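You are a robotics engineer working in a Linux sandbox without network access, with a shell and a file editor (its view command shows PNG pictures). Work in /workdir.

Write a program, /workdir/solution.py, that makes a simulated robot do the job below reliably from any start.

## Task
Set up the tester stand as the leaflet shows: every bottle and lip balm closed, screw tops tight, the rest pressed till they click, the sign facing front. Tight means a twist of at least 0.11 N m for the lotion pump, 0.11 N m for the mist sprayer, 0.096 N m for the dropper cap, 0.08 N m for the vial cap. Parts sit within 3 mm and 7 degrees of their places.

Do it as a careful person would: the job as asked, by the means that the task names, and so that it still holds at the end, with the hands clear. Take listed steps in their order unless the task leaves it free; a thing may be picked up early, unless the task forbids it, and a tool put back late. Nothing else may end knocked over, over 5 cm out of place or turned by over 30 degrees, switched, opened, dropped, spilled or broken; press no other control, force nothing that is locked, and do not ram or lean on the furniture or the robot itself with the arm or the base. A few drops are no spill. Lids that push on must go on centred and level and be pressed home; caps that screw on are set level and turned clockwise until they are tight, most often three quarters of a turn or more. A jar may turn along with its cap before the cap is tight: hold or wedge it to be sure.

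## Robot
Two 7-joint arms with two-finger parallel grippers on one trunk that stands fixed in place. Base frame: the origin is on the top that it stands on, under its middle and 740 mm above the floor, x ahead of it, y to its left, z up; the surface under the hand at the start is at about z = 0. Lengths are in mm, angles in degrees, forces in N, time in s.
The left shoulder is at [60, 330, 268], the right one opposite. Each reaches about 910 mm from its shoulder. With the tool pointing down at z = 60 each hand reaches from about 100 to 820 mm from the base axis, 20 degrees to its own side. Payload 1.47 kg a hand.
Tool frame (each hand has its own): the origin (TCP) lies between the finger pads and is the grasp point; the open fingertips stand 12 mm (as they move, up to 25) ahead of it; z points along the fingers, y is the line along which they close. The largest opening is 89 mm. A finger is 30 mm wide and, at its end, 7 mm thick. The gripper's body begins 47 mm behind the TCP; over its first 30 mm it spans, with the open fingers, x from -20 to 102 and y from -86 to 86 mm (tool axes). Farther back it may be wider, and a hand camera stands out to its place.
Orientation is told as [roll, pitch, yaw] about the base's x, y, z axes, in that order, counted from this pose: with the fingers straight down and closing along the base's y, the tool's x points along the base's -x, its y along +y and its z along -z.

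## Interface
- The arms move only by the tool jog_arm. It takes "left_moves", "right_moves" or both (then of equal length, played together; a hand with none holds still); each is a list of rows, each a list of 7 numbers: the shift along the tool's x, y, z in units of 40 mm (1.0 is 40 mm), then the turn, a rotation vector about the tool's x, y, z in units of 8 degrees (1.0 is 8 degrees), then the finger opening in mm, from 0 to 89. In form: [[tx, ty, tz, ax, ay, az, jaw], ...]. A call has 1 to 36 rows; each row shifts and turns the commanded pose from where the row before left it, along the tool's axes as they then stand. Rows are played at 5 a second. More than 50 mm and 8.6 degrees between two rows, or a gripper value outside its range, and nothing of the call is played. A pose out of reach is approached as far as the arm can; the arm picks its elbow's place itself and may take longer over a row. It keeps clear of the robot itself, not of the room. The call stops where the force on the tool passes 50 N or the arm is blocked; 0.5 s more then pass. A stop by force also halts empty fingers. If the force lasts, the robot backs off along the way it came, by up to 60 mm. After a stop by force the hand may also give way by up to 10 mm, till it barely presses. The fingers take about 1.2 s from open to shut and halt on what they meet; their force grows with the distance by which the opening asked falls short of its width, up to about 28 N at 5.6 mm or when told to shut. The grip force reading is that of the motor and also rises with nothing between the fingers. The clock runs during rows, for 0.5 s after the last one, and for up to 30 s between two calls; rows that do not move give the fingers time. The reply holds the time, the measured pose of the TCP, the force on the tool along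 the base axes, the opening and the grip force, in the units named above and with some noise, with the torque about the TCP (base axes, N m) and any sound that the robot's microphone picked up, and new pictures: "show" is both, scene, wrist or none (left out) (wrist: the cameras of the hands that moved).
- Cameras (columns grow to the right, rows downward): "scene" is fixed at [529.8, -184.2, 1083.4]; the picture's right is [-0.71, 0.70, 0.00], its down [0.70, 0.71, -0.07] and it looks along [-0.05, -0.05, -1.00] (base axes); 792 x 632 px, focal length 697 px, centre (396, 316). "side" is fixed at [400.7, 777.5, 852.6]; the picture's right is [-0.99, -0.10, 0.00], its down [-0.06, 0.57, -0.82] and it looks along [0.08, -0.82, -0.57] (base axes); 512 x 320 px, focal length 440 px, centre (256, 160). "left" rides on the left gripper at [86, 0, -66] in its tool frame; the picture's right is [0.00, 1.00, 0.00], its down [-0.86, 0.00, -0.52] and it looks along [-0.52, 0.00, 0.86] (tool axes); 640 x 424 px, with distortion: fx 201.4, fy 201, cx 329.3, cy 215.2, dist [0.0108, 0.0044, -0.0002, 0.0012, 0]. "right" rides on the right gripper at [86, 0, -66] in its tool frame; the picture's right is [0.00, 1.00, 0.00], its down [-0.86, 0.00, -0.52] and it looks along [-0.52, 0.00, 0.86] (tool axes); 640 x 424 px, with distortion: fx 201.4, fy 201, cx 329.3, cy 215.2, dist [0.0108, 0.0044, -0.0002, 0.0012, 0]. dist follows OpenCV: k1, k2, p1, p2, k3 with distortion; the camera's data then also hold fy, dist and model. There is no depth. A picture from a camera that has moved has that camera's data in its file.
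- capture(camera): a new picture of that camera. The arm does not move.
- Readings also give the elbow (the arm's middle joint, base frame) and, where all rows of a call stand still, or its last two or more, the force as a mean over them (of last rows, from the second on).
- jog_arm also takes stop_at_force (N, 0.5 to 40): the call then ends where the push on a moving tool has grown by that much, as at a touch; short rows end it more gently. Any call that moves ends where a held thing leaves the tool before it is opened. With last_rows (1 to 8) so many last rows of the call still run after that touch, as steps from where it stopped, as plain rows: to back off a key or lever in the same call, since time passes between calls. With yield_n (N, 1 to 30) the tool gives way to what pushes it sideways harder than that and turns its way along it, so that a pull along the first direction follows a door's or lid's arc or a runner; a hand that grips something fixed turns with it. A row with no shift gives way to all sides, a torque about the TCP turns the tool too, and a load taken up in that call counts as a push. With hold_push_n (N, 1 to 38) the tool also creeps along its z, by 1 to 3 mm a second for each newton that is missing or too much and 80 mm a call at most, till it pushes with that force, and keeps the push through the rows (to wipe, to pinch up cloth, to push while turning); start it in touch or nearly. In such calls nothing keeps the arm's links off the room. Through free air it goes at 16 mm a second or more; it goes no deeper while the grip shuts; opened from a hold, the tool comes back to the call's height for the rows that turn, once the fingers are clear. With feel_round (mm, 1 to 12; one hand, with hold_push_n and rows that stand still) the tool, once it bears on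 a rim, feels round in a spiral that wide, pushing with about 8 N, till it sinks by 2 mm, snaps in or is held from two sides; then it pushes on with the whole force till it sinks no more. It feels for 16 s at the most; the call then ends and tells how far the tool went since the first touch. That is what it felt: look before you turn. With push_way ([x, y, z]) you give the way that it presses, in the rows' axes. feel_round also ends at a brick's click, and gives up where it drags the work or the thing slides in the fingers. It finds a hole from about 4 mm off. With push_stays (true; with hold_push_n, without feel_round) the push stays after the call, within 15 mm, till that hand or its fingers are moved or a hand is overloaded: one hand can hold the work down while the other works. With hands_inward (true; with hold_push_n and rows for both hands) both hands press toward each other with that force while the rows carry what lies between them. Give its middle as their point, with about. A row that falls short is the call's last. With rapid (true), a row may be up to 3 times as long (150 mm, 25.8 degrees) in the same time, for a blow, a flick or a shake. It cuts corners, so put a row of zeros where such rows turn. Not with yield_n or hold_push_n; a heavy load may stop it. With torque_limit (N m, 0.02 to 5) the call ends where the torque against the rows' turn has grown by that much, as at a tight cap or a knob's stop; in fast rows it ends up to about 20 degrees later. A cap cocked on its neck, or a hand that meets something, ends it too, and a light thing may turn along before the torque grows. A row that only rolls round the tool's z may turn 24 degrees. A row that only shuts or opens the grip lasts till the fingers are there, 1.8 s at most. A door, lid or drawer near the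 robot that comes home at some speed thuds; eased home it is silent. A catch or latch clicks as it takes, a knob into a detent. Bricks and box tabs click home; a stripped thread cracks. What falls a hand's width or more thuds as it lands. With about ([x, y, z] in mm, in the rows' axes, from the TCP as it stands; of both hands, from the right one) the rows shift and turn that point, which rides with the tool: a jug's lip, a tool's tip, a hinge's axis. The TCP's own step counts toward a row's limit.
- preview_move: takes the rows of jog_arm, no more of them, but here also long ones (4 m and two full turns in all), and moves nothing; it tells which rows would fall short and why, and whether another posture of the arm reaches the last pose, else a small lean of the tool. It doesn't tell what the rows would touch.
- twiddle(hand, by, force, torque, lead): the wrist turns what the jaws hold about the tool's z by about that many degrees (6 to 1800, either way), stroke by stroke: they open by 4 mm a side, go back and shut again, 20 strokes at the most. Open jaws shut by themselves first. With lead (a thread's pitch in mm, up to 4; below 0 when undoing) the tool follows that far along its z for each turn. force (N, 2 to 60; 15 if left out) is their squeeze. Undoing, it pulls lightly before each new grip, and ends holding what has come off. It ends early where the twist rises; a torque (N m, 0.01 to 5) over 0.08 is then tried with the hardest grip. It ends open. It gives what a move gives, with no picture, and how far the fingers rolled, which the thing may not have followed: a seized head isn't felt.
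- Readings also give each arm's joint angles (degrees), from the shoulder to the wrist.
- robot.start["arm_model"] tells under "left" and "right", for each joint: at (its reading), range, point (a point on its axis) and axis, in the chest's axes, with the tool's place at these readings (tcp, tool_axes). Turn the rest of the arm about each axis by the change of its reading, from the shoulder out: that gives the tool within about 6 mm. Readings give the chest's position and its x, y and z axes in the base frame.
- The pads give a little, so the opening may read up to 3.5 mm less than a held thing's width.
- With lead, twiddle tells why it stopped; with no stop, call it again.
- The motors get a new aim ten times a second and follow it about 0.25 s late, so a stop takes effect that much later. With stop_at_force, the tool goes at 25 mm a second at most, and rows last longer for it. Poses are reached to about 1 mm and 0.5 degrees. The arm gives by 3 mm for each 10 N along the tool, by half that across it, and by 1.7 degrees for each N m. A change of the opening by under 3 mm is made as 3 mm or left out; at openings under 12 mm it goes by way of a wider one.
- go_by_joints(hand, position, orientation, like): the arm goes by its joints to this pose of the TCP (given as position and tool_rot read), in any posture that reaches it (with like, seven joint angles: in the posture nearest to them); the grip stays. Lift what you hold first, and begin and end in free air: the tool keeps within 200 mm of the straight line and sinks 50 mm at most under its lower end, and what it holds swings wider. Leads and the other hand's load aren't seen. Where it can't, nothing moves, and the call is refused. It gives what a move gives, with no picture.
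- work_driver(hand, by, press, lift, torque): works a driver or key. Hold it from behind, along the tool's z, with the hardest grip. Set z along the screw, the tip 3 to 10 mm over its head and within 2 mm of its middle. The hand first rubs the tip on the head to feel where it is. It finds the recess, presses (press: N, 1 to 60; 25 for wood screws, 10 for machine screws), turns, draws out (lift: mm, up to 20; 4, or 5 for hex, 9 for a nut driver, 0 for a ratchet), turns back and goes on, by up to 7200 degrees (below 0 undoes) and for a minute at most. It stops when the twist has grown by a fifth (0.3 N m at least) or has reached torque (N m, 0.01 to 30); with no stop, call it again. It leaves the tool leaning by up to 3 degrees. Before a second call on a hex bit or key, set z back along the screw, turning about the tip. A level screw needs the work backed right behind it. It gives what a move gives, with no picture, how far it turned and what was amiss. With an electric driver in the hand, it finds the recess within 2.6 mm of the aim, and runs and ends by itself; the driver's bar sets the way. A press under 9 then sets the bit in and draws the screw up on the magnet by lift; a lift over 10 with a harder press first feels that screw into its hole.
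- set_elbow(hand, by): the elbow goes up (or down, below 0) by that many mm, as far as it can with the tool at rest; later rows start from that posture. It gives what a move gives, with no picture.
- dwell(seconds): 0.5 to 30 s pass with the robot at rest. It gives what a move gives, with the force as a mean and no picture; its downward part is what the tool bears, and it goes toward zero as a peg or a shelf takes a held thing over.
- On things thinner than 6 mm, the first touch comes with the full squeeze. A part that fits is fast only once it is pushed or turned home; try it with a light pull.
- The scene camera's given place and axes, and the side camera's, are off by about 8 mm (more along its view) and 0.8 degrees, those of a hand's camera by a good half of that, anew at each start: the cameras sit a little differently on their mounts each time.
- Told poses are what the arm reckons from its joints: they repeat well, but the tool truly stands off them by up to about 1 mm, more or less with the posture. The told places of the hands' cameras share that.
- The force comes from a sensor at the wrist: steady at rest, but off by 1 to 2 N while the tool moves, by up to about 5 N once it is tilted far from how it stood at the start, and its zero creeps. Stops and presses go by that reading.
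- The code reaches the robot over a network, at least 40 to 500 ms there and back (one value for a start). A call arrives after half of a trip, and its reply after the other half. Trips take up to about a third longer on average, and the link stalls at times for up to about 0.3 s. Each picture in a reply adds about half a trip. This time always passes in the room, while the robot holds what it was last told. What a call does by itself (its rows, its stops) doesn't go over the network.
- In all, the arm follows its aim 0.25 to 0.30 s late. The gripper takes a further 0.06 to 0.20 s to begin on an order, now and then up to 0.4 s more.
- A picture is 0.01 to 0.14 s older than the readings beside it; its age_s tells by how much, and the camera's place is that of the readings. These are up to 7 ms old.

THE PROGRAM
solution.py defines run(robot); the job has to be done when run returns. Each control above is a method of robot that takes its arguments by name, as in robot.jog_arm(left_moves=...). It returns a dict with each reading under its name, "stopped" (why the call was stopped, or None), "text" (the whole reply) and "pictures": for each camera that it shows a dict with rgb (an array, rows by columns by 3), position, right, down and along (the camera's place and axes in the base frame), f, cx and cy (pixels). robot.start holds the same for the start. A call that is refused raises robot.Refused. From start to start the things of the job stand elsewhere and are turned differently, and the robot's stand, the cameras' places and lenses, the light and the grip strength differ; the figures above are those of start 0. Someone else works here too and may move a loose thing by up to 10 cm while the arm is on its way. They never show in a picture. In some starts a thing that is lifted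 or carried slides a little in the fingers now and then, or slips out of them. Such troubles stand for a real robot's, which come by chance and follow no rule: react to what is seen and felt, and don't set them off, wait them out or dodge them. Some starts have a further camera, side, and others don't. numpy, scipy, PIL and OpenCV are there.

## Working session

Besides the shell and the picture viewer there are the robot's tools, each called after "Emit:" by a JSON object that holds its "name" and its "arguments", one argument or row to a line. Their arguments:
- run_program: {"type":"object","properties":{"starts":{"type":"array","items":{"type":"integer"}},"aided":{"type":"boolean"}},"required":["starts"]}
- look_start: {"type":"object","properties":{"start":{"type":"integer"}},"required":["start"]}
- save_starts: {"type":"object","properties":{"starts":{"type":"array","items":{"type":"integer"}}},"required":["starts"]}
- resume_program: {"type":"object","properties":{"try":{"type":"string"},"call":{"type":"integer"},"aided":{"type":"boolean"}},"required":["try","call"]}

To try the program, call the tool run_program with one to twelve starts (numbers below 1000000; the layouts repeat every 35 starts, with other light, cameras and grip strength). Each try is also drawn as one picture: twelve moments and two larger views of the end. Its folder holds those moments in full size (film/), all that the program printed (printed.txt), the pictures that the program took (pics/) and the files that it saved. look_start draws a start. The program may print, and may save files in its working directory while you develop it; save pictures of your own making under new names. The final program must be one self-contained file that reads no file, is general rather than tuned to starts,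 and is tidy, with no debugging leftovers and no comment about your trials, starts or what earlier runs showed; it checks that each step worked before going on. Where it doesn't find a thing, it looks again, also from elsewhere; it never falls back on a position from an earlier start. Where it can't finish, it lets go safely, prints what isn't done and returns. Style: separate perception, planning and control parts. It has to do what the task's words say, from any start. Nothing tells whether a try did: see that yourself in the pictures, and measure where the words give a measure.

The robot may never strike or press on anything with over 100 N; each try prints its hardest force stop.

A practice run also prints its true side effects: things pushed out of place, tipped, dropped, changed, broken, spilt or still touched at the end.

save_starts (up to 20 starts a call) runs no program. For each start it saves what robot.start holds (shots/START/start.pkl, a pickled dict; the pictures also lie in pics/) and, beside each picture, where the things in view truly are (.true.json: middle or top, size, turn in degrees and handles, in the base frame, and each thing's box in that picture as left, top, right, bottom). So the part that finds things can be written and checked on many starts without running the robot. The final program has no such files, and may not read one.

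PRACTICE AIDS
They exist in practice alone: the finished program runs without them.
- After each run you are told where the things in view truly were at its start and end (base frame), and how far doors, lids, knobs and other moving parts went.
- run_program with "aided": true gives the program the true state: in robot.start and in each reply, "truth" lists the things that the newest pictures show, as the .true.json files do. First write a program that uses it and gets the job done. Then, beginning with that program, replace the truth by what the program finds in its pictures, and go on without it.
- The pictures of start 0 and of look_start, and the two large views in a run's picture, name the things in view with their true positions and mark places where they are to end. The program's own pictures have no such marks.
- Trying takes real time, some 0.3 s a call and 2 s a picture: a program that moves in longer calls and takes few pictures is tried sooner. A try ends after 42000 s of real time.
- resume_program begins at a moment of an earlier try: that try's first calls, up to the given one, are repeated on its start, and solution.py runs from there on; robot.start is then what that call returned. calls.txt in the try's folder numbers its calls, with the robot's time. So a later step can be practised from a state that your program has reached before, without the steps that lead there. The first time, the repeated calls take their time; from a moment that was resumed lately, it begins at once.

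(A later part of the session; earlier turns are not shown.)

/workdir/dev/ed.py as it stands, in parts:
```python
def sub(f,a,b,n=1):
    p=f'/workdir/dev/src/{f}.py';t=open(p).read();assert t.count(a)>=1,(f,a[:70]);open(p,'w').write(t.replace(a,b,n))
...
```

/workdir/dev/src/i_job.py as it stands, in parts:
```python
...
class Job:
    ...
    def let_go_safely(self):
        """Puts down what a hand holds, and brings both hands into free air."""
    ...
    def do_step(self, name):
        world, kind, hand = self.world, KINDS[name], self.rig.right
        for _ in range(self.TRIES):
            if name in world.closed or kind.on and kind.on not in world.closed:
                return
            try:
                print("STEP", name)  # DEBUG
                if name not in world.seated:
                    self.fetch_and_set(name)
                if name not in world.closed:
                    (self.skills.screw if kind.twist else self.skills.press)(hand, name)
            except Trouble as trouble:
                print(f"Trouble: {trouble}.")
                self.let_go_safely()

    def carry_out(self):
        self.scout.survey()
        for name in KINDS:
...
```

```bash
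cd /workdir/dev/src; cat e_planning.py
```

```text
from d4_judge import *
# ======================================================================================================================
# PLANNING: free space
# ======================================================================================================================


class Room:
    """Height maps of all that a hand or an arm must stay clear of, grown by several margins."""

    CELL, CORNER, SHAPE = 2.0, np.array([-420.0, -1080.0]), (760, 1080)
    MARGINS = (1.5, 3.0, 5.0, 8.0, 12.0)
    FINGER_COST = np.array([np.inf, 9.0, 4.0, 1.0, 0.3, 0.0])        # by the number of margins that are kept
    BODY_COST = np.array([np.inf, np.inf, 12.0, 4.0, 1.0, 0.0])
    COARSE, ARM_MARGINS = 4, (62.0, 76.0, 95.0)
    ARM_COST = np.array([np.inf, 6.0, 1.5, 0.0])
    NOTHING = -200.0

    def __init__(self, world, parts, others, blanket=NOTHING, handled=""):
        """parts: (name, pose) of the things to keep clear of; others: balls of the arm that stands still;
        blanket: a height to keep above everywhere; handled: a part that the open fingers may come close to."""
        self.world, self.others = world, others
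        furniture, ground = self.furniture(world)
        heights = np.maximum(furniture, np.float32(blanket))
        for name, pose in parts:
            self.paint(heights, carry(pose, KINDS[name].skin(1.6, 3.0 * (name == handled))))
        coarse = cv2.dilate(heights, np.ones((self.COARSE,) * 2), anchor=(0, 0))[::self.COARSE, ::self.COARSE]
        coarse = np.maximum(coarse, MAT_TOP)
        self.arm_maps = [self.grown(coarse, margin, self.CELL * self.COARSE).ravel() for margin in self.ARM_MARGINS]
        for side in (-1, 1):
            self.paint(heights, lathe([(330, 66)], 1.6) + SHOULDER * [1, side, 0])
        self.maps = [np.maximum(self.grown(heights, margin, self.CELL), ground).ravel() for margin in self.MARGINS]

    _furniture = {}

    @classmethod
    def furniture(cls, world):
        """The heights of what stands fixed, and those down to which a finger may come on the mat and on the bench."""
        key = np.round(world.stand, 1).tobytes(), np.asarray(world.leaflet, float).tobytes()
        if key not in cls._furniture:
            cells = cls.CORNER + cls.CELL * (np.indices(cls.SHAPE, np.float32).transpose(1, 2, 0) + 0.5)
            heights = np.full(cls.SHAPE, cls.NOTHING, np.float32)
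            heights[(cells - world.stand[:2, 3]) @ world.stand[:2, 1] > WALL] = 2000
            for radius, top in TRUNK:
                heights[np.linalg.norm(cells, axis=2) < radius] = top
            ends = (-STAND_HALF_LENGTH, STAND_HALF_LENGTH)
            cls.paint(heights, carry(world.stand, sheet(*ends, -STAND_HALF_DEPTH, STAND_STEP, LOW_TOP, 1.4)))
            cls.paint(heights, carry(world.stand, sheet(*ends, STAND_STEP, STAND_HALF_DEPTH, HIGH_TOP, 1.4)))
            for x, y, radius, _, top in POSTS:
                cls.paint(heights, carry(world.stand, lathe([(top, radius)], 1.4) + [x, y, 0]))
            board = sheet(-LEAFLET_WIDTH / 2 - 5, LEAFLET_WIDTH / 2 + 5, -5, LEAFLET_HEIGHT + 60, 8, 1.4)
            board = board @ turn(0, LEAFLET_SLOPE).T
            board[:, 2] = np.minimum(board[:, 2], LEAFLET_HEIGHT * np.sin(np.radians(LEAFLET_SLOPE)) + 10)
            if world.leaflet is not None:
                cls.paint(heights, carry(world.leaflet, board))
            on_mat = outside((cells - world.stand[:2, 3]) @ world.stand[:2, :2], MAT) < 2
            cls._furniture = {key: (heights, np.float32(world.stand[2, 3] + MAT_TOP * on_mat + 0.5))}
        return cls._furniture[key]

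    @classmethod
    def cells(cls, points, coarse=1):
        rows, columns = cls.SHAPE[0] // coarse, cls.SHAPE[1] // coarse
        i = ((points[..., 0] - np.float32(cls.CORNER[0])) / (cls.CELL * coarse)).astype(np.int32).clip(0, rows - 1)
        j = ((points[..., 1] - np.float32(cls.CORNER[1])) / (cls.CELL * coarse)).astype(np.int32).clip(0, columns - 1)
        return i * columns + j

    @classmethod
    def paint(cls, heights, points):
        np.maximum.at(heights.ravel(), cls.cells(points), points[:, 2].astype(np.float32))

    @staticmethod
    def grown(heights, margin, cell):
        layers = []
        for across, above in ((1.0, 0.55), (0.75, 1.0)):
            radius = across * margin / cell
            grid = np.arange(-int(radius + 0.3), int(radius + 0.3) + 1)
            disc = (np.hypot(*np.meshgrid(grid, grid)) <= radius + 0.3).astype(np.uint8)
            layers.append(cv2.dilate(heights, disc) + np.float32(above * margin))
        return np.maximum(*layers)

    def kept(self, points, maps, coarse=1):
        """For each set of points, how many of the margins all of them keep."""
        cells, heights = self.cells(points, coarse), points[..., 2]
        count, doubtful = np.full(len(points), len(maps)), np.arange(len(points))
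        for layer in maps[::-1]:
            doubtful = doubtful[(heights[doubtful] < layer[cells[doubtful]]).any(1)]
            count[doubtful] -= 1
        return count

    def top_near(self, point):
        """The height of the highest thing within a hand's width of a point."""
        return self.arm_maps[0][self.cells(point, self.COARSE)] - self.ARM_MARGINS[0]

    def hand_cost(self, poses, opening):
        """How tight the hand stands at each of these poses; infinite where it would touch."""
        fingers, body = hand_points(opening)
        poses = poses.astype(np.float32)
        cost = self.FINGER_COST[self.kept(carry(poses, fingers), self.maps)]
        free = np.flatnonzero(np.isfinite(cost))
        points = carry(poses[free], body)
        cost[free] += self.BODY_COST[self.kept(points, self.maps)]
        cost[free[points[..., 2].min(1, initial=np.inf) < self.world.stand[2, 3] + MAT_TOP + 7]] = np.inf
        return cost

    def arm_cost(self, arm, joints):
        """How awkward each posture is; infinite where the arm would touch the room, itself or the other arm."""
        balls, slack = arm.balls(joints).astype(np.float32), arm.slack(joints)
        elbow, wrist, hand = arm.ELBOW_BALL, arm.WRIST_BALL, arm.HAND_BALL
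        cost = self.ARM_COST[self.kept(balls[:, 1:hand], self.arm_maps, self.COARSE)]
        cost += 0.25 * beyond(slack, 15, np.inf) + 0.15 * beyond(joints[:, 3], 50, 150)
        cost += 0.05 * beyond(joints[:, 4], -90, 90) + 0.08 * beyond(joints[:, 5], 5, 110)
        cost += 0.01 * beyond(balls[:, wrist, 2] - balls[:, elbow, 2], -np.inf, 0)
        cost += 0.02 * beyond(balls[:, elbow, 2], 420, np.inf)
        sine, cosine = np.sin(np.radians(joints)), np.cos(np.radians(joints))
        cost += 10 * beyond(np.hypot(sine[:, [1, 5]], cosine[:, [2, 4]]), 0.5, np.inf).sum(1)     # near a singular posture
        own = np.minimum(nearest(balls[:, hand:], balls[:, :wrist]), nearest(balls[:, wrist:], balls[:, :elbow]))
        folded = (joints[:, 3] < 32) | (joints[:, 3] > 165) | (joints[:, 5] > 128) | (own < 132)
        cost[(slack < 4) | folded | (nearest(balls, self.others[None]) < 145)] = np.inf
        for posture in arm.refused:
            cost[np.abs(joints - posture).max(1) < 8] = np.inf
        return cost

    def clears(self, poses, load):
        """For each pose, whether a load (points in the tool frame) stays above everything."""
        return self.kept(carry(poses.astype(np.float32), load), self.maps) > 1

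    def roomy(self, poses, opening, load):
        """For each pose, whether the hand and its load (points in the tool frame) are well clear of everything."""
        points = carry(poses.astype(np.float32), np.vstack([*hand_points(opening), load]))
        floor = np.maximum(self.maps[-1][self.cells(points)], self.world.stand[2, 3] + MAT_TOP + 12)
        return (points[..., 2] > floor).all(1)

    def passable(self, arm, joints, opening, load, ends):
        """Whether arm, hand and load are well clear in all these postures; near the two ends, just clear will do."""
        if not np.isfinite(self.arm_cost(arm, joints)).all():
            return False
        poses = arm.tool(joints)
        tight = poses[~self.roomy(poses, opening, load)]
        near = np.linalg.norm(tight[:, None, :3, 3] - ends, axis=2).min(1) < 50
        return near.all() and np.isfinite(self.hand_cost(tight, opening)).all() and self.clears(tight, load).all()


# ======================================================================================================================
# PLANNING: ways through free air
# ======================================================================================================================

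NO_LOAD = np.zeros((0, 3))


def swing_samples(arm, start, end, spacing):
    """Postures along a swing of the joints, so many that the hand moves by about spacing mm between two."""
    marks = arm.balls(np.linspace(start, end, 13))[:, arm.WRIST_BALL:]
    return np.linspace(start, end, int(12 * np.linalg.norm(np.diff(marks, axis=0), axis=2).max() / spacing) + 2)


def legs(arm, start, end):
    """Splits a swing of the joints so that the tool stays near the straight line in each leg."""
    path = arm.tool(np.linspace(start, end, 30))[:, :3, 3]
    strays = gap_to_segment(path, path[0], path[-1] + 1e-3).max()
    sinks = min(path[0, 2], path[-1, 2]) - path[:, 2].min()
    if strays < 150 and sinks < 30:
        return [end]
    middle = (start + end) / 2
    return legs(arm, start, middle) + legs(arm, middle, end)


def route(arm, room, start, end, opening, load=NO_LOAD):
    """Postures to swing through, from start to end, or None where no way is found."""
    ends = arm.tool(np.array([start, end]))[:, :3, 3]

    def passable(joints):
        return room.passable(arm, joints, opening, load, ends)

    cramped = not passable(start[None])

    def free(a, b):
        samples = swing_samples(arm, a, b, 12)
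        samples = samples[min(4 if cramped and a is start else 1, len(samples) - 1):]
        return passable(samples[::-7]) and passable(samples)

    def walk(stations):
        return [q for a, b in zip(stations, stations[1:]) for q in legs(arm, a, b)]

    if free(start, end):
        return walk([start, end])
    rng = np.random.default_rng(0)
    from_start, to_end = [], []
    for spread in np.linspace(8, 60, 300):
        via = start + rng.uniform(0, 1) * (end - start) + rng.normal(0, spread, 7)
        if not passable(via[None]):
            continue
        first, last = free(start, via), free(via, end)
        if first and last:
            return walk([start, via, end])
        pairs = [(via, b) for b in to_end[-4:]] if first else [(a, via) for a in from_start[-4:]] if last else []
        for a, b in pairs:
            if free(a, b):
                return walk([start, a, b, end])
        (from_start if first else to_end if last else []).append(via)
    return None


@dataclass
class Stroke:
    """A working pose, and the pose straight above from which the hand comes down to it."""

    low: np.ndarray
    high: np.ndarray
    joints: np.ndarray                           # the posture at the high pose
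    opening: float
    cost: float


def travel_cost(joints, start):
    change = np.abs(joints - start)
    return 0.012 * change[..., :4].max(-1) + 0.006 * change[..., 4:].max(-1)


def stroke_to(arm, room, low, opening, start, load=NO_LOAD, turn_by=0.0):
    """The best way down to a pose, or None. With turn_by, the tool must also be able to turn that far there."""
    joints = arm.postures(low)
    cost = room.arm_cost(arm, joints) + travel_cost(joints, start) if len(joints) else np.zeros(0)
    best = np.argsort(cost)[:14]
    joints = joints[best[np.isfinite(cost[best])]]
    if not len(joints):
        return None
    points = carry(low, np.vstack([hand_points(opening)[0], load]))
    rises = max(room.top_near(low[:3, 3]) + 22 - points[:, 2].min(), 50) + np.arange(0, 61, 20)
    rise = rises[room.roomy(shifted(low, UP * rises[:, None]), opening, load).argmax()]
    high = shifted(low, UP * rise)
    track, kept = arm.follow(joints, between(low, high, int(rise / 30) + 1))
    tried = np.concatenate([joints[:, None], track], 1)
    if turn_by:
        more, also = arm.follow(joints, low @ upright(np.zeros(3), steps(0, turn_by, 10)[1:]))
        tried, kept = np.concatenate([tried, more], 1), kept & also
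    cost = room.arm_cost(arm, tried.reshape(-1, 7)).reshape(len(joints), -1).max(1) + travel_cost(track[:, -1], start)
    cost[~kept] = np.inf
    best = cost.argmin()
    return Stroke(low, high, track[best, -1], opening, cost[best]) if np.isfinite(cost[best]) else None


def plan_view(arm, room, start, opening, points, sight, distance, screens):
    """The best posture from which the hand's camera sees the points, from about that direction and distance."""
    heading, tilt, far = (a.ravel() for a in np.meshgrid(np.arange(0.0, 360, 15), CAMERA_TILT + np.arange(-36, 50, 12),
                                                         distance * np.array([1, 1.12, 1.3, 1.5, 1.8, 2.2])))
    axes = tool_axes(heading, tilt)
    sights = axes @ turn(1, -CAMERA_TILT)[:, 2]
    eyes = points.mean(0) - far[:, None] * sights
    poses = make_pose(axes, eyes - axes @ CAMERA_PLACE)
    costs = 0.08 * angle_between(sights, sight) + 0.035 * (far - distance)
    clear = np.flatnonzero(room.roomy(poses, opening, NO_LOAD))
    best, limit = None, np.inf
    for i in clear[np.argsort(costs[clear])]:
        if costs[i] > limit - 0.7:
            break
        extra = costs[i] + 10 * screens.hide(eyes[i], points).mean()
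        joints = arm.postures(poses[i]) if extra < limit - 0.7 else []
        if len(joints):
            cost = room.arm_cost(arm, joints) + travel_cost(joints, start) + extra
            if cost.min() < limit:
                best, limit = joints[cost.argmin()], cost.min()
    return best


def plan_rest(arm, room, start, places):
    """The best posture with the hand pointing about down at one of the places."""
    poses = [make_pose(tool_axes(heading, 10.0), place) for place in places for heading in np.arange(0.0, 360, 45)]
    joints = np.vstack([np.zeros((0, 7))] + [arm.postures(pose) for pose in poses])
    cost = room.arm_cost(arm, joints) + travel_cost(joints, start)
    return joints[cost.argmin()] if np.isfinite(cost).any() else None


def plan_peeks(arm, room, start, hover, opening, load, points, screens_at):
    """Two poses near hover, the farther one first, from which the hand's camera sees the points past its load."""
    forward, options = unit(hover[:3, 0] * [1, 1, 0]), []
    for height, ahead in ((h, a) for h in (3, 18, 35, 60) for a in (0, -18, 18, -36, 36)):
        pose = shifted(hover, UP * height + forward * ahead)
        if np.isfinite(room.hand_cost(pose[None], opening)[0]) and room.clears(pose[None], load)[0]:
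            eye = carry(pose, CAMERA_PLACE)
            hidden = screens_at(pose).hide(eye, points).mean()
            options.append((6 * hidden + 0.015 * np.linalg.norm(eye - points.mean(0)), pose, eye - points.mean(0)))
    pairs = [(a[0] + b[0] + 0.2 * max(20 - angle_between(a[2], b[2]), 0), a[1], b[1])
             for a in options for b in options if np.linalg.norm(a[2]) >= np.linalg.norm(b[2])]
    for _, *poses in sorted(pairs, key=lambda pair: pair[0])[:30]:
        way = np.vstack([between(a, b, 3) for a, b in zip([arm.tool(start), *poses], poses)])
        track, kept = arm.follow(start[None], way)
        if kept[0] and np.isfinite(room.arm_cost(arm, track[0])).all():
            return poses
    return [hover]


# ======================================================================================================================
# PLANNING: grips
# ======================================================================================================================

TILT_RANGE = (-60.0, 100.0)
GAPS = ((9.0, 0.0), (6.0, 0.5), (4.0, 2.0))      # room between each open finger and the part, and its cost


@dataclass
class Transfer:
    """How one hand takes a part and sets it down."""

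    hold: np.ndarray                             # the part's pose in the tool frame
    pick: Stroke
    place: Stroke
    cost: float


def holding(lean, foot):
    """A part's pose in the tool frame; lean is the tool's tilt while the part is upright."""
    return make_pose(tool_axes(0.0, lean).swapaxes(-1, -2), foot)


@lru_cache(maxsize=None)
def grip_table(kind):
    """All grips on a part's band: lean, the foot's place in the tool frame, and a cost for a short or skewed hold."""
    lean, across, behind = (a.ravel() for a in np.meshgrid(np.arange(-175.0, 181, 5), np.arange(-15.0, 16, 1.5),
                                                           np.arange(-3.0, 30, 1.5)))
    tip, axis = fingertip(kind.width), holding(lean, np.zeros(3))[:, :3, 2]
    foot = np.c_[across, 0 * across, tip - behind] - axis * kind.middle
    levels = steps(*kind.band, 1.0)
    line = foot[:, None] + axis[:, None] * levels[:, None]
    inside = np.minimum(PAD_HALF_WIDTH - np.abs(line[..., 0]), np.minimum(tip - line[..., 2],
                                                                          line[..., 2] - tip + PAD_LENGTH))
    contact = np.clip(inside / 4, 0, 1).sum(1) / min(len(levels), 18)
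    cost = 12 * np.clip(1 - contact, 0, 1) ** 1.5 + 0.04 * np.abs(across) + 0.02 * np.abs(behind - 12)
    good = contact > 0.3
    return lean[good], foot[good], cost[good]


def ways_to_face(kind, pose):
    """The headings from which level jaws can close on a part, each with how far the part leans that way."""
    slant = angle_between(pose[:3, 2], UP)
    if kind.length:
        return azimuth(pose[:3, 0]) + np.array([0.0, 180.0]), np.zeros(2)
    if slant < 8 or slant > 172:
        return np.arange(0.0, 360, 10), np.full(36, 180.0 * (slant > 90))
    return azimuth(pose[:3, 2]) + np.array([0.0, 180.0]), np.array([slant, -slant])


def tool_at(kind, pose, lean, foot, heading, slant):
    """The tool pose that holds a part, which is at pose, with the given grip."""
    axes = tool_axes(heading, lean - slant)
    middle = kind.middle
    in_tool = foot + holding(lean, foot)[..., :3, 2] * middle
    return make_pose(axes, carry(pose, UP * middle) - (axes @ in_tool[..., None])[..., 0])


def pad_bottom(poses, opening):
    """The height of the finger pads' lowest point."""
    x, z = PAD_HALF_WIDTH - PAD_CORNER, fingertip(opening) - PAD_CORNER
    corners = [(x, 0, z), (-x, 0, z), (x, 0, z - 36), (-x, 0, z - 36)]
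    return carry(poses, corners)[..., 2].min(-1) - PAD_CORNER


def usable_grips(kind, stations):
    """The few best grips for each lean that keep the fingers above the given heights at each (pose, height)."""
    lean, foot, cost = grip_table(kind)
    for pose, lowest in stations:
        fits = np.full(len(lean), np.inf)
        for slant in set(ways_to_face(kind, pose)[1]):
            tilt = wrap(lean - slant)
            spare = pad_bottom(tool_at(kind, pose, lean, foot, 0.0, slant), kind.width) - lowest
            able = (tilt >= TILT_RANGE[0]) & (tilt <= TILT_RANGE[1]) & (spare >= 0)
            fits = np.where(able, np.minimum(fits, 0.02 * np.abs(tilt) + 0.5 * np.clip(2 - spare, 0, 2)), fits)
        lean, foot, cost = (a[np.isfinite(fits)] for a in (lean, foot, cost + fits))
    chosen = []
    for value in np.unique(lean):
        left = np.flatnonzero(lean == value)
        for _ in range(3):
            if len(left):
                chosen.append(left[cost[left].argmin()])
                left = left[np.linalg.norm(foot[left] - foot[chosen[-1]], axis=1) > 5]
    return [(lean[i], foot[i], cost[i]) for i in sorted(chosen, key=lambda i: cost[i])]


def hand_options(room, kind, pose, lean, foot):
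    """(cost, tool pose, opening) for each free way to have this grip on a part at pose, the best first."""
    heading, slant = ways_to_face(kind, pose)
    tilt = wrap(lean - slant)
    able = (tilt >= TILT_RANGE[0]) & (tilt <= TILT_RANGE[1])
    poses = tool_at(kind, pose, lean, foot, heading[able], slant[able])
    openings = [round(kind.width + 2 * gap) for gap, _ in GAPS]
    cost = np.array([room.hand_cost(poses, opening) + extra for opening, (_, extra) in zip(openings, GAPS)])
    options = [(cost[g, i], poses[i], openings[g]) for i, g in enumerate(cost.argmin(0)) if np.isfinite(cost[g, i])]
    return sorted(options, key=lambda option: option[0])


def best_stroke(arm, room, options, start, limit=np.inf, **more):
    """The cheapest stroke to one of the options, if it costs less than limit."""
    best = None
    for cost, pose, opening in options:
        if cost >= limit - 0.3:
            break
        stroke = stroke_to(arm, room, pose, opening, start, **more)
        if stroke and stroke.cost + cost < limit:
            best = replace(stroke, cost=stroke.cost + cost)
            limit = best.cost
    return best


def floor_at(world, kind, pose):
    """How low the fingers may come beside a loose part."""
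    return world.ground(carry(pose, UP * kind.middle)) + 1.2


def faces_alike(kind, pose, target):
    return not kind.length or pose[:3, 0] @ target[:3, 0] > 0


def plan_transfer(arm, room, kind, start, source, target, lowest):
    """The best way to take a part from source to target, where the fingers may come down to the height lowest."""
    best = None
    for lean, foot, cost in usable_grips(kind, [(source, floor_at(room.world, kind, source)), (target, lowest)]):
        limit = (best.cost - 1.0 if best else np.inf) - cost
        if limit < 2:
            break
        picks = hand_options(room, kind, source, lean, foot)
        places = hand_options(room, kind, target, lean, foot) if picks and picks[0][0] < limit else []
        load = carry(holding(lean, foot), kind.skin(8))
        pick = places and best_stroke(arm, room, picks, start, limit - places[0][0], load=load)
        if pick:
            hold = np.linalg.inv(pick.low) @ source
            facing = [option for option in places if faces_alike(kind, option[1] @ hold, target)]
            place = best_stroke(arm, room, facing, pick.joints, limit - pick.cost, load=load)
            if place:
                best = Transfer(hold, pick, place, cost + pick.cost + place.cost)
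    return best


def plan_placing(arm, room, kind, start, hold, target, lowest):
    """The best way down to a target with a part that is already held."""
    lean = np.degrees(np.arctan2(hold[0, 2], -hold[2, 2]))
    options = [(cost, pose, opening) for cost, pose, opening in hand_options(room, kind, target, lean, hold[:3, 3])
               if pad_bottom(pose, kind.width) > lowest and faces_alike(kind, pose @ hold, target)]
    return best_stroke(arm, room, options, start, load=carry(hold, kind.skin(8)))


def resting_place(world, name):
    """Where a part comes to rest when it is set in place, before it is screwed or pressed home."""
    return shifted(world.home(name), UP * KINDS[name].travel)


def entry_depth(kind):
    """How far a part goes down from where its foot is level with the top of what takes it, till it rests."""
    if kind.on:
        return KINDS[kind.on].home[2] + KINDS[kind.on].height - kind.home[2] - kind.travel
    return (HIGH_TOP if kind.home[1] > STAND_STEP else LOW_TOP) - kind.home[2]


def engagement(kind):
    """The last part of that way, on which a close fit is needed."""
    return min(entry_depth(kind) - next((z for z, radius in kind.profile if radius > 4.7), 0), 12.0)


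def plan_setting(arm, room, name, start, source):
    target = resting_place(room.world, name)
    return plan_transfer(arm, room, KINDS[name], start, source, target, target[2, 3] + KINDS[name].reach)


def tool_for(low, hold, target, keep_heading):
    """The tool pose nearest to low that brings a held part to target."""
    if keep_heading:
        return target @ np.linalg.inv(hold)
    axis = (low @ hold)[:3, 2]
    swing = unit(np.cross(axis, target[:3, 2])) * np.radians(angle_between(axis, target[:3, 2]))
    axes = Rotation.from_rotvec(swing).as_matrix() @ low[:3, :3]
    return make_pose(axes, target[:3, 3] - axes @ hold[:3, 3])


# ======================================================================================================================
# PLANNING: screwing, pressing, and moving parts to where they can be taken
# ======================================================================================================================


def pointing_down(fingertips, opening):
    """Tool poses, one for each 10 degrees of heading clockwise, that put the fingertips at a point."""
    return make_pose(tool_axes(np.arange(0.0, -360, -10), 0.0), fingertips + UP * fingertip(opening))


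def plan_turning(arm, room, kind, pose, start):
    """A stroke down to a screw top, and the angle by which the hand is free to turn it in one go."""
    opening = round(kind.width + 9)
    poses = pointing_down(carry(pose, UP * max(kind.band[0] + 3, kind.band[1] - 18)), kind.width)
    cost = room.hand_cost(shifted(poses, -UP * min(kind.travel, 2.0)), opening)
    for arc in (180, 120, 90, 60, 40):
        worst = np.max([np.roll(cost, -k) for k in range(arc // 10 + 1)], 0)
        options = [(worst[i], poses[i], opening) for i in np.argsort(worst) if worst[i] < (9 if arc > 60 else 30)]
        stroke = best_stroke(arm, room, options, start, turn_by=arc)
        if stroke:
            return stroke, arc
    raise Trouble(f"there is no room to turn the {kind.name}")


def plan_pressing(arm, room, kind, pose, start):
    """A stroke that ends with the shut fingertips on a part's top."""
    poses = pointing_down(carry(pose, UP * kind.height), 0)
    cost = room.hand_cost(shifted(poses, -UP * kind.travel), 0)
    stroke = best_stroke(arm, room, [(cost[i], poses[i], 0) for i in np.argsort(cost) if np.isfinite(cost[i])], start)
    if not stroke:
        raise Trouble(f"there is no room to press the {kind.name}")
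    return stroke


def free_spots(world, name, near):
    """Points on the mat with room around them, the roomiest and nearest first."""
    spots = carry(world.stand, sheet(MAT[0] + 30, MAT[1] - 30, MAT[2] + 30, MAT[3] - 30, MAT_TOP, 15))
    stand = sheet(-STAND_HALF_LENGTH, STAND_HALF_LENGTH, -STAND_HALF_DEPTH, STAND_HALF_DEPTH, 0, 12)
    posts = [ring(radius, 0, 6) + [x, y, 0] for x, y, radius, *_ in POSTS]
    things = np.vstack([carry(world.stand, np.vstack([stand, *posts])),
                        *[carry(pose, KINDS[other].skin(12)) for other, pose in world.others(name)]])
    room = np.linalg.norm(spots[:, None, :2] - things[:, :2], axis=2).min(1)
    merit = np.minimum(room, 70) - 0.04 * np.linalg.norm(spots - near, axis=1)
    chosen = []
    for i in np.argsort(-merit):
        if room[i] > 30 and all(np.linalg.norm(spots[i] - other) > 60 for other in chosen):
            chosen.append(spots[i])
    return chosen, things


def ways_to_leave(world, name, spot, things):
    """Poses in which a part can be left at a spot: upright if it can stand, or lying clear of other things."""
    kind, radius = KINDS[name], max(r for _, r in KINDS[name].profile)
    poses = [upright(spot)] if kind.profile[0][1] > 8 else []
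    for axis in direction(azimuth(world.stand[:3, 0]) + np.arange(0.0, 360, 45)):
        pose = along(spot + UP * radius - axis * kind.middle, axis)
        skin = carry(pose, kind.skin(12))
        if nearest(skin[:, :2], things[:, :2]) > 15 and world.ground(skin).min() > spot[2] - 1:
            poses.append(pose)
    return poses


def best_leaving(world, name, near, plan, cost_onward):
    """The best plan(pose) that leaves a part at a free spot on the mat, and that pose; None if there is none.

    cost_onward(pose) gives the cost of going on from there; it is counted in the plan's cost.
    """
    best, limit = None, np.inf
    spots, things = free_spots(world, name, near)
    for spot in spots[:7]:
        for pose in ways_to_leave(world, name, spot, things):
            found = plan(pose)
            cost = found.cost + cost_onward(pose) if found and found.cost < limit - 4 else np.inf
            if cost < limit:
                best, limit = (replace(found, cost=cost), pose), cost
        if limit < 22:
            break
    return best
```

```bash
cd /workdir/dev/src; cat b_robot.py; cat ../harness.py ../build.py
```

```text
from a_geometry import *
# ======================================================================================================================
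# MODELS: the robot
# ======================================================================================================================

PAD_HALF_WIDTH, PAD_LENGTH, PAD_CORNER = 16.0, 42.0, 3.0
WIDEST = 89.0
SHOULDER = np.array([60.0, 330.0, 268.0])
TRUNK = ((95.0, 200.0), (50.0, 2000.0))           # radius and top of its foot and of its pole
CAMERA_PLACE = np.array([86.0, 0.0, -66.0])
CAMERA_TILT = 31.0                               # tool tilt at which the hand's camera looks straight down


def fingertip(opening):
    """How far the fingertips stand ahead of the TCP."""
    return np.sqrt(55.0 ** 2 - (opening / 2 - 9) ** 2) - 30


@lru_cache(maxsize=None)
def hand_points(opening):
    """Points on the fingers, and on the rest of the hand, in the tool frame."""
    tip, inner = fingertip(opening), opening / 2
    root, knuckle_y, knuckle_z = tip - PAD_LENGTH, 53 + 0.42 * opening, tip - 68 - 0.15 * opening
    edge, flat = PAD_HALF_WIDTH, PAD_HALF_WIDTH - PAD_CORNER
    finger = np.vstack([box(-edge, edge, inner, inner + 7, root, tip - PAD_CORNER, 7),
                        sheet(-flat, flat, inner, inner + 7, tip, 4),
                        box(-8, 8, inner + 7, inner + 13, root, tip - 8, 7)])
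    link = np.vstack([block((-14, 14, inner + 1, inner + 14, root), (-14, 14, 30, knuckle_y - 9, knuckle_z + 9), 10),
                      block((-8, 8, 45, knuckle_y, knuckle_z), (-8, 8, 45, 53, knuckle_z - 25), 10)])
    body = np.vstack([block((-21, 21, -50, 50, -47), (-38, 38, -53, 53, -135), 14),
                      box(-58, -30, -18, 18, -128, -79, 12),
                      block((93, 97, -21, 21, -61), (75, 117, -21, 21, -92), 10),
                      box(75, 80, -21, 21, -80, -72, 10),
                      block((80, 90, -10, 10, -90), (36, 46, -10, 10, -120), 14),
                      lathe([(-200, 46), (-135, 46)], 20)])
    return np.vstack([finger, finger * [1, -1, 1]]), np.vstack([link, link * [1, -1, 1], body])


class Arm:
    """Kinematics of one arm. Joint angles may come in batches."""

    LOW = np.array([-175.0, -116, -175, -3, -175, -95, -175])
    HIGH = np.array([175.0, 118, 175, 181, 175, 178, 175])
    UPPER, FORE, HAND = np.array([[52.5, 0, 293], [-77.5, 0, 342.5], [-76, 0, 247]])
    FLIP = np.diag([-1.0, -1.0, 1.0])
    ELBOW_BALL, WRIST_BALL, HAND_BALL = 6, 16, 20                  # where these begin in the string of balls

    def __init__(self, side):
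        self.side = side
        self.sign = 1 if side == "right" else -1
        self.shoulder = SHOULDER * [1, -self.sign, 1]
        self.refused = []                        # postures that the robot would not go to

    def chain(self, joints):
        """Axes of the seven links, then the places of elbow, wrist and TCP."""
        links = []
        for i in range(7):
            step = turn(1, joints[..., i]) if i % 2 else turn(2, self.sign * joints[..., i])
            links.append(links[-1] @ step if links else step)
        elbow = self.shoulder + links[2] @ self.UPPER
        wrist = elbow + links[3] @ self.FORE
        return links, elbow, wrist, wrist + links[5] @ self.HAND

    def tool(self, joints):
        links, _, _, tcp = self.chain(joints)
        return make_pose(links[6] @ self.FLIP, tcp)

    def balls(self, joints):
        """Centres of a string of balls, each about 46 mm in radius, that fill the arm from shoulder to fingers."""
        links, elbow, wrist, tcp = self.chain(joints)
        return np.concatenate([carry(make_pose(axes, origin), centres) for axes, origin, centres in (
            (links[1], self.shoulder, [(0, 0, 0), (0, 80, 0), (0, 80, 70), (0, 75, 135), (0, 0, 150), (0, 0, 225)]),
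            (links[3], elbow, [(0, 25, 0), (0, -30, 0), (0, -85, 0), (-40, -80, 48), (-77, -70, 95), (-77, 0, 95),
                               (-77, 0, 155), (-77, 0, 210)]),
            (links[4], wrist, [(0, -45, -95), (0, -45, -45), (0, -40, 0), (0, 25, 0)]),
            (links[6] @ self.FLIP, tcp, [(0, 0, -250), (0, 0, -190), (0, 0, -130), (75, 0, -80), (0, 0, -70),
                                         (0, 0, -20)]))], -2)

    def slack(self, joints):
        """Degrees left to the nearest joint limit."""
        return np.minimum(joints - self.LOW, self.HIGH - joints).min(-1)

    def postures(self, pose):
        """Joint angles that reach a pose, sampled over the arm's free motion."""
        last = np.repeat(np.arange(-172.0, 173.0, 4.0), 2)
        link6 = pose[:3, :3] @ self.FLIP @ turn(2, -self.sign * last)
        reach = pose[:3, 3] - link6 @ self.HAND - self.shoulder
        upper, fore = np.linalg.norm(self.UPPER), np.linalg.norm(self.FORE)
        with np.errstate(invalid="ignore"):
            bend = np.degrees(np.arccos((np.sum(reach ** 2, 1) - upper ** 2 - fore ** 2) / (2 * upper * fore)))
            fourth = bend + angle_between(self.UPPER, self.FORE)
            in4 = turn(1, -fourth) @ self.UPPER + self.FORE
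            in6 = np.einsum("nij,ni->nj", link6, reach)
            spread = np.degrees(np.arccos(in4[:, 2] / np.hypot(in6[:, 0], in6[:, 2])))
        sixth = np.degrees(np.arctan2(-in6[:, 0], in6[:, 2])) + spread * np.resize([1, -1], len(last))
        fifth = azimuth(in4) - azimuth(np.einsum("nij,nj->ni", turn(1, sixth), in6))
        link3 = link6 @ turn(1, -sixth) @ turn(2, -fifth) @ turn(1, -fourth)
        first, second = azimuth(link3[:, :, 2]), angle_between(link3[:, :, 2], UP)
        third = azimuth(link3[:, 2] * [-1, 1, 1])
        joints = np.vstack([np.c_[self.sign * (first + flip), second * side, self.sign * (third + flip), fourth,
                                  self.sign * fifth, sixth, last] for flip, side in ((0, 1), (180, -1))])
        joints = wrap(joints[np.isfinite(joints).all(1)])
        return joints[self.slack(joints) > 0]

    def follow(self, joints, poses):
        """Joint angles along a run of poses, moving the joints as little as possible, as jogging does.

        Returns them for a batch of starting postures (postures x poses x 7), and which of these kept to the way.
        """
        track, kept = [], np.ones(len(joints), bool)
        for pose in poses:
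            for _ in range(3):
                links, elbow, wrist, tcp = self.chain(joints)
                axes = np.stack([m[..., 1] if i % 2 else self.sign * m[..., 2] for i, m in enumerate(links)], 1)
                pivots = np.stack(np.broadcast_arrays(*[self.shoulder] * 3, elbow, wrist, wrist, tcp), 1)
                jacobian = np.concatenate([np.cross(axes, tcp[:, None] - pivots) / 300, axes], 2).swapaxes(1, 2)
                swing = np.cross(links[6] @ self.FLIP, pose[:3, :3], axis=-2).sum(-1) / 2
                error = np.c_[(pose[:3, 3] - tcp) / 300, swing]
                pull = np.linalg.solve(jacobian @ jacobian.swapaxes(1, 2) + 1e-5 * np.eye(6), error[..., None])
                step = np.degrees(jacobian.swapaxes(1, 2) @ pull)[..., 0]
                joints = joints + step
                kept &= np.abs(step).max(1) < 20
            kept &= np.linalg.norm(error, axis=1) < 0.003
            track.append(joints)
        return np.stack(track, 1), kept
"""Development only: logs every robot call and keeps the pictures."""
import sys,time,pickle,re,os,json,numpy as np
sys.path.insert(0,'/workdir/dev/src')
np.set_printoptions(precision=1,suppress=True,linewidth=220)
def f(v,n=1): return '['+','.join(f'{x:.{n}f}' for x in v)+']'
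class Logged:
    def __init__(s,robot,quiet=True):
        s._r=robot;s.job=None;s.start=robot.start;s.Refused=robot.Refused;s.n=0;s.t0=time.time();s.last=robot.start
        s.out=open('out.txt','w',buffering=1);s.pk=open('pics.pkl','wb');s.real=sys.stdout
        if quiet: sys.stdout=s.out
        pickle.dump(('start',{k:v for k,v in robot.start.items() if k!='pictures'}),s.pk)
        for c,p in robot.start.get('pictures',{}).items(): s.keep(c,p)
    def keep(s,c,p):
        pickle.dump(('pic',s.n,c,{k:v for k,v in p.items() if k!='rgb'},{k:v for k,v in s.last.items() if k.startswith(('left_','right_','truth'))}),s.pk);s.pk.flush()
    def __getattr__(s,name):
        fn=getattr(s._r,name)
        def call(**kw):
            s.n+=1
            try: r=fn(**kw)
            except s._r.Refused as e:
                print(f'#{s.n} {name} REFUSED',e,str(kw)[:400],file=s.out);raise
            if 'left_position' in r: s.last=r
            if 'truth' in r: s.last=dict(s.last,truth=r['truth'])
            for c,p in (r.get('pictures') or {}).items(): s.keep(c,p)
            if s.job and name in('capture','go_by_joints'):
                j=s.job;w=j.rig.world
                pickle.dump(('state',s.n,dict(world=w and dict(vars(w)),hands={h.side:dict(lens=h.lens,held=h.held and h.held.name,hold=h.hold,jaw=h.jaw,rise_to=h.rise_to) for h in j.rig.hands})),s.pk)
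            if name=='capture': print(f'#{s.n} pic {kw["camera"]}',file=s.out);return r
            if name=='preview_move': return r
            hs=[kw['hand']] if 'hand' in kw else [h for h in('left','right') if h+'_moves' in kw] or ['right']
            o={k:v for k,v in kw.items() if k not in('hand','left_moves','right_moves','position','orientation','like')}
            for h in hs:
                ex=[l for l in r['text'].split('\n') if l.strip() and not l.startswith(('t:','left_','right_','chest')) and 'joints allow a turn' not in l and not l.startswith(('hardest press','stops so far'))]
                ex=' | '.join(ex);ex=ex.replace('the force on the tool changed by as much as was asked','touch');ex=re.sub(r"; the commanded pose[^|]*","",ex);ex=re.sub(r"stopped in row (\d+) \(\w+ hand\):",r"STOP\1",ex)
                rows=kw.get(h+'_moves');dq=f" dq{np.abs(np.array(kw['like'])-r[h+'_joint angles']).max():.0f} q{f(r[h+'_joint angles'],0)}" if 'like' in kw else ''
                print(f"#{s.n} {r['t']:.0f}s {h[0].upper()} {'jog%d'%len(rows) if rows else name[:7]}{dq} {o or ''} p{f(r[h+'_position'])} r{f(r[h+'_tool_rot'],0)} F{f(r[h+'_contact_force'])} M{f(r[h+'_moment'],3)} w{r[h+'_grip_width']} g{r[h+'_grip_force']:.0f} {ex}",file=s.out)
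            return r
        return call
def load(run):
    """pictures of a run: list of dicts with rgb, n, name, reading"""
    import cv2,glob
    d=sorted(glob.glob(f'/workdir/runs/{run}*'))[0] if not run.startswith('/') else run
    out=[];fh=open(d+'/pics.pkl','rb');files=sorted(glob.glob(d+'/pics/*.png'),key=lambda x:int(x.split('/')[-1].split('_')[0]))
    by={}
    for x in files: by.setdefault(x.split('_')[-1][:-4],[]).append(x)
    while True:
        try: e=pickle.load(fh)
        except EOFError: break
        if e[0]=='pic':
            _,n,c,p,r=e;p.update(n=n,name=c,reading=r,file=by[c].pop(0));p['rgb']=cv2.imread(p['file'])[:,:,::-1].copy();out.append(p)
    return out

def restore(job,G):
    """with dev/resume.txt = 'RUN CALL' and a start time > 0: takes up that run's state"""
    if not os.path.exists('/workdir/dev/resume.txt') or job.rig.robot.start['t']<1: return
    import glob
    run,call=open('/workdir/dev/resume.txt').read().split();fh=open(sorted(glob.glob(f'/workdir/runs/{run}*'))[0]+'/pics.pkl','rb');st=None
    while True:
        try: e=pickle.load(fh)
        except EOFError: break
        if e[0]=='state' and e[1]<=int(call): st=e[2]
    job.rig.world=G['World'](**st['world']);job.scout.survey=lambda:None;job.rig.parked.add('left')
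    for h in job.rig.hands:
        d=st['hands'][h.side];h.lens[:]=d['lens'];h.held=G['KINDS'].get(d['held']);h.hold=d['hold'];h.jaw=d['jaw'];h.rise_to=d['rise_to']
"""python build.py [final]: concatenates src into /workdir/solution.py (with logging and DEBUG lines unless final)."""
import sys,re
order='a_geometry b_robot c_things d_vision d2_parts d3_search d4_judge e_planning f_control g_scout h_skills i_job'.split()
final='final' in sys.argv;out=[]
for n in order:
    t=open(f'/workdir/dev/src/{n}.py').read()
    t=re.sub(r'^from \w+ import \*\n','',t,flags=re.M)
    if final: t=''.join(l for l in t.splitlines(True) if not l.rstrip().endswith('# DEBUG'))
    out.append(t.rstrip('\n'))
s='\n\n\n'.join(out)+'\n'
if not final:
    s+='''

_run = run
def run(robot):
    import sys, traceback, time
    sys.path.insert(0, "/workdir/dev")
    import harness
    r = harness.Logged(robot)
    init = Job.__init__
    def hooked(self, robot):
        init(self, robot); r.job = self
        harness.restore(self, globals())
    Job.__init__ = hooked
    try:
        _run(r)
    except Exception:
        traceback.print_exc(file=r.out)
    print("CPU", round(time.process_time()), "WALL", round(time.time() - r.t0), "calls", r.n)
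    sys.stdout = r.real
    print("".join(l for l in open("out.txt") if l.startswith(("Trouble", "Not done", "The stand", "Giving", "CPU", "Traceback", "Putting", "A view")))[-700:])
'''
open('/workdir/solution.py','w').write(s);print(len(s.splitlines()),'lines')
```

```bash
cd /workdir/dev; cat ed.py; cat dryjob.py; python - <<'E'
from ed import *
sub('i_job.py','''                print(f"Trouble: {trouble}.")
                self.let_go_safely()
''','''                print(f"Trouble: {trouble}.")
                self.let_go_safely()
                if any(hand.held for hand in self.rig.hands):
                    raise
''')
E
python build.py; rm -f resume.txt
```

```text
def sub(f,a,b,n=1):
    p=f'/workdir/dev/src/{f}.py';t=open(p).read();assert t.count(a)>=1,(f,a[:70]);open(p,'w').write(t.replace(a,b,n))
def cut(f,start,end,new):
    """replaces from the line that begins with start up to (not including) the one that begins with end"""
    p=f'/workdir/dev/src/{f}.py';t=open(p).read();i=t.index(start);j=t.index(end,i+1) if end else len(t);open(p,'w').write(t[:i]+new+t[j:])
"""Development only: python dryjob.py seed layouts... plans whole jobs on made-up headings."""
from harness import *
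from i_job import *
from dry import Fake
import collections
NAMES={'header sign':'sign','wide clear cover':'wide cover','slim clear cover':'slim cover'}
def layout(i,seed):
    rng=np.random.default_rng(1000*seed+i);T=json.load(open(f'/workdir/shots/{i}/pics/000_scene.true.json'))['things']
    for c in('left','right','side'):
        f=f'/workdir/shots/{i}/pics/000_{c}.true.json'
        if os.path.exists(f): T+=[t for t in json.load(open(f))['things'] if all(np.linalg.norm(np.array(t['centre'])-u['centre'])>8 for u in T)]
    st=upright([480.4,-296.9,0] if i in(1,14,25,31) else [515.5,-332,0],135);w=World(st,st@upright([30,231,0],-2.5));tubes=[f'{c} tube' for c in COLOURS];rng.shuffle(tubes)
    w.parts['sign']=st@upright([0,119.5,8]);inv=np.linalg.inv(st)
    def clear(n,pose,gap):
        sk=carry(pose,KINDS[n].skin(5));loc=carry(inv,sk)
        if (outside(loc,(-130,130,-75,75))<gap).any() or any((np.hypot(loc[:,0]-x,loc[:,1]-y)<r+gap).any() for x,y,r,*_ in POSTS): return False
        return all(nearest(sk[:,:2],carry(p,KINDS[m].skin(5))[:,:2])>gap for m,p in w.parts.items())
    later=[]
    for t in T:
        n=NAMES.get(t['name'],t['name']);n=tubes.pop() if n=='lip balm tube' and tubes else n
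        if n not in KINDS or n=='sign': continue
        k=KINDS[n];c=np.array(t['centre'],float)
        if t['tilt']<10: w.parts[n]=upright([c[0],c[1],c[2]-k.height/2])
        elif t['tilt']>170: w.parts[n]=along(c+UP*k.height/2,-UP)
        else: later.append((n,c,t['tilt']))
    for n,c,tilt in later:
        for j in range(60):
            a=direction(rng.uniform(0,360),90-tilt);pose=along(c-a*KINDS[n].height/2,a)
            if clear(n,pose,8-j/6): break
        w.parts[n]=pose
    for n in KINDS:
        while n not in w.parts:
            k=KINDS[n];u=np.array([rng.uniform(164,400) if k.on else rng.uniform(-340,100),rng.uniform(-160,175 if k.on else 100),0]);p=carry(st,u);p[2]=w.ground(p)
            a=direction(rng.uniform(0,360));pose=upright(p) if k.stands and n not in('vial cap','slim cover') else along(p+UP*k.width/2-a*k.middle,a)
            if abs(outside(u,MAT))>12 and clear(n,pose,10): w.parts[n]=pose
    return w
class DrySkills(Skills):
    def sight(s,*a): pass
    def measure_seated(s,*a): pass
    def measure_hold(s,*a): pass
    def in_hand(s,*a): pass
    def check_grip(s,*a): pass
    def check_way_up(s,*a): pass
    def measure_stand(s,*a): pass
    def insert(s,hand,low): hand.move(low)
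    def lay_down(s,hand,stroke,pose):
        n=hand.held.name;Skills.lay_down(s,hand,stroke,pose);s.world.parts[n]=pose
    def screw(s,hand,name):
        st,arc=plan_turning(hand.arm,s.rig.room(hand,handled=name),KINDS[name],s.world.parts[name],hand.joints);s.come_over(hand,name,st);hand.rise();s.mark_closed(name);print('ARC',name,arc,round(st.cost,1))
    def press(s,hand,name):
        st=plan_pressing(hand.arm,s.rig.room(hand,[name]),KINDS[name],s.world.parts[name],hand.joints);s.come_over(hand,name,st);hand.rise();s.mark_closed(name)
def dryjob(w,only=None):
    robot=Fake({'left':np.array([51.1,-4.4,4.1,99.1,.4,85.3,-124.9]),'right':np.array([-72.5,-22.3,44.2,121.2,15.8,75.7,145.5])})
    Hand.grips=lambda s,k:(s.robot.w.__setitem__(s.side,k.width),s.reading.__setitem__(s.side+'_grip_width',k.width),True)[2]
    job=Job(robot);job.rig.world=w;job.skills=DrySkills(job.rig);job.rig.view=lambda c:None;job.scout.find=lambda *a:None;job.TRIES=2
    job.rig.park(job.rig.left)
    for n in KINDS:
        if only and n not in only and n not in w.closed:
            if list(KINDS).index(n)<max(map(list(KINDS).index,only)): w.parts[n]=w.home(n);w.seated.add(n);w.closed.add(n)
            continue
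        job.do_step(n)
    return job
if __name__=='__main__':
    import io,contextlib
    for i in sys.argv[2:]:
        w=layout(int(i),int(sys.argv[1]));t=time.process_time();buf=io.StringIO();p0=dict(w.parts)
        with contextlib.redirect_stdout(buf): job=dryjob(w)
        L=buf.getvalue().split('\n');open(f'/tmp/dry{i}.txt','w').write(buf.getvalue())
        plans=collections.Counter(re.match(r'PLAN (\D+) ',l).group(1) for l in L if l.startswith('PLAN'))
        dear=[re.match(r'PLAN (\D+ [\d.]+)',l).group(1) for l in L if l.startswith('PLAN') and float(re.match(r'PLAN \D+ ([\d.]+)',l).group(1))>20]
        print(i,f'{time.process_time()-t:.0f}s','undone',[n for n in KINDS if n not in w.closed],'staged',[n for n,c in plans.items() if c>1],'dear',dear,dict(collections.Counter(l[:70 if l[0]!="!" else 3] for l in L if l.startswith(('Trouble','!!!','A view','Putting')))),[l for l in L if l.startswith('ARC') and ' 180 ' not in l],flush=True)
2714 linesTraceback (most recent call last):
  File "<stdin>", line 2, in <module>
  File "/workdir/dev/ed.py", line 2, in sub
    p=f'/workdir/dev/src/{f}.py';t=open(p).read();assert t.count(a)>=1,(f,a[:70]);open(p,'w').write(t.replace(a,b,n))
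                                   ~~~~^^^
FileNotFoundError: [Errno 2] No such file or directory: '/workdir/dev/src/i_job.py.py'
```

```bash
cd /workdir/dev; python - <<'E'
from ed import *
sub('i_job','''                print(f"Trouble: {trouble}.")
                self.let_go_safely()
''','''                print(f"Trouble: {trouble}.")
                self.let_go_safely()
                if any(hand.held for hand in self.rig.hands):
                    raise
''')
E
python build.py; rm -f resume.txt
```

```text
2716 lines
```

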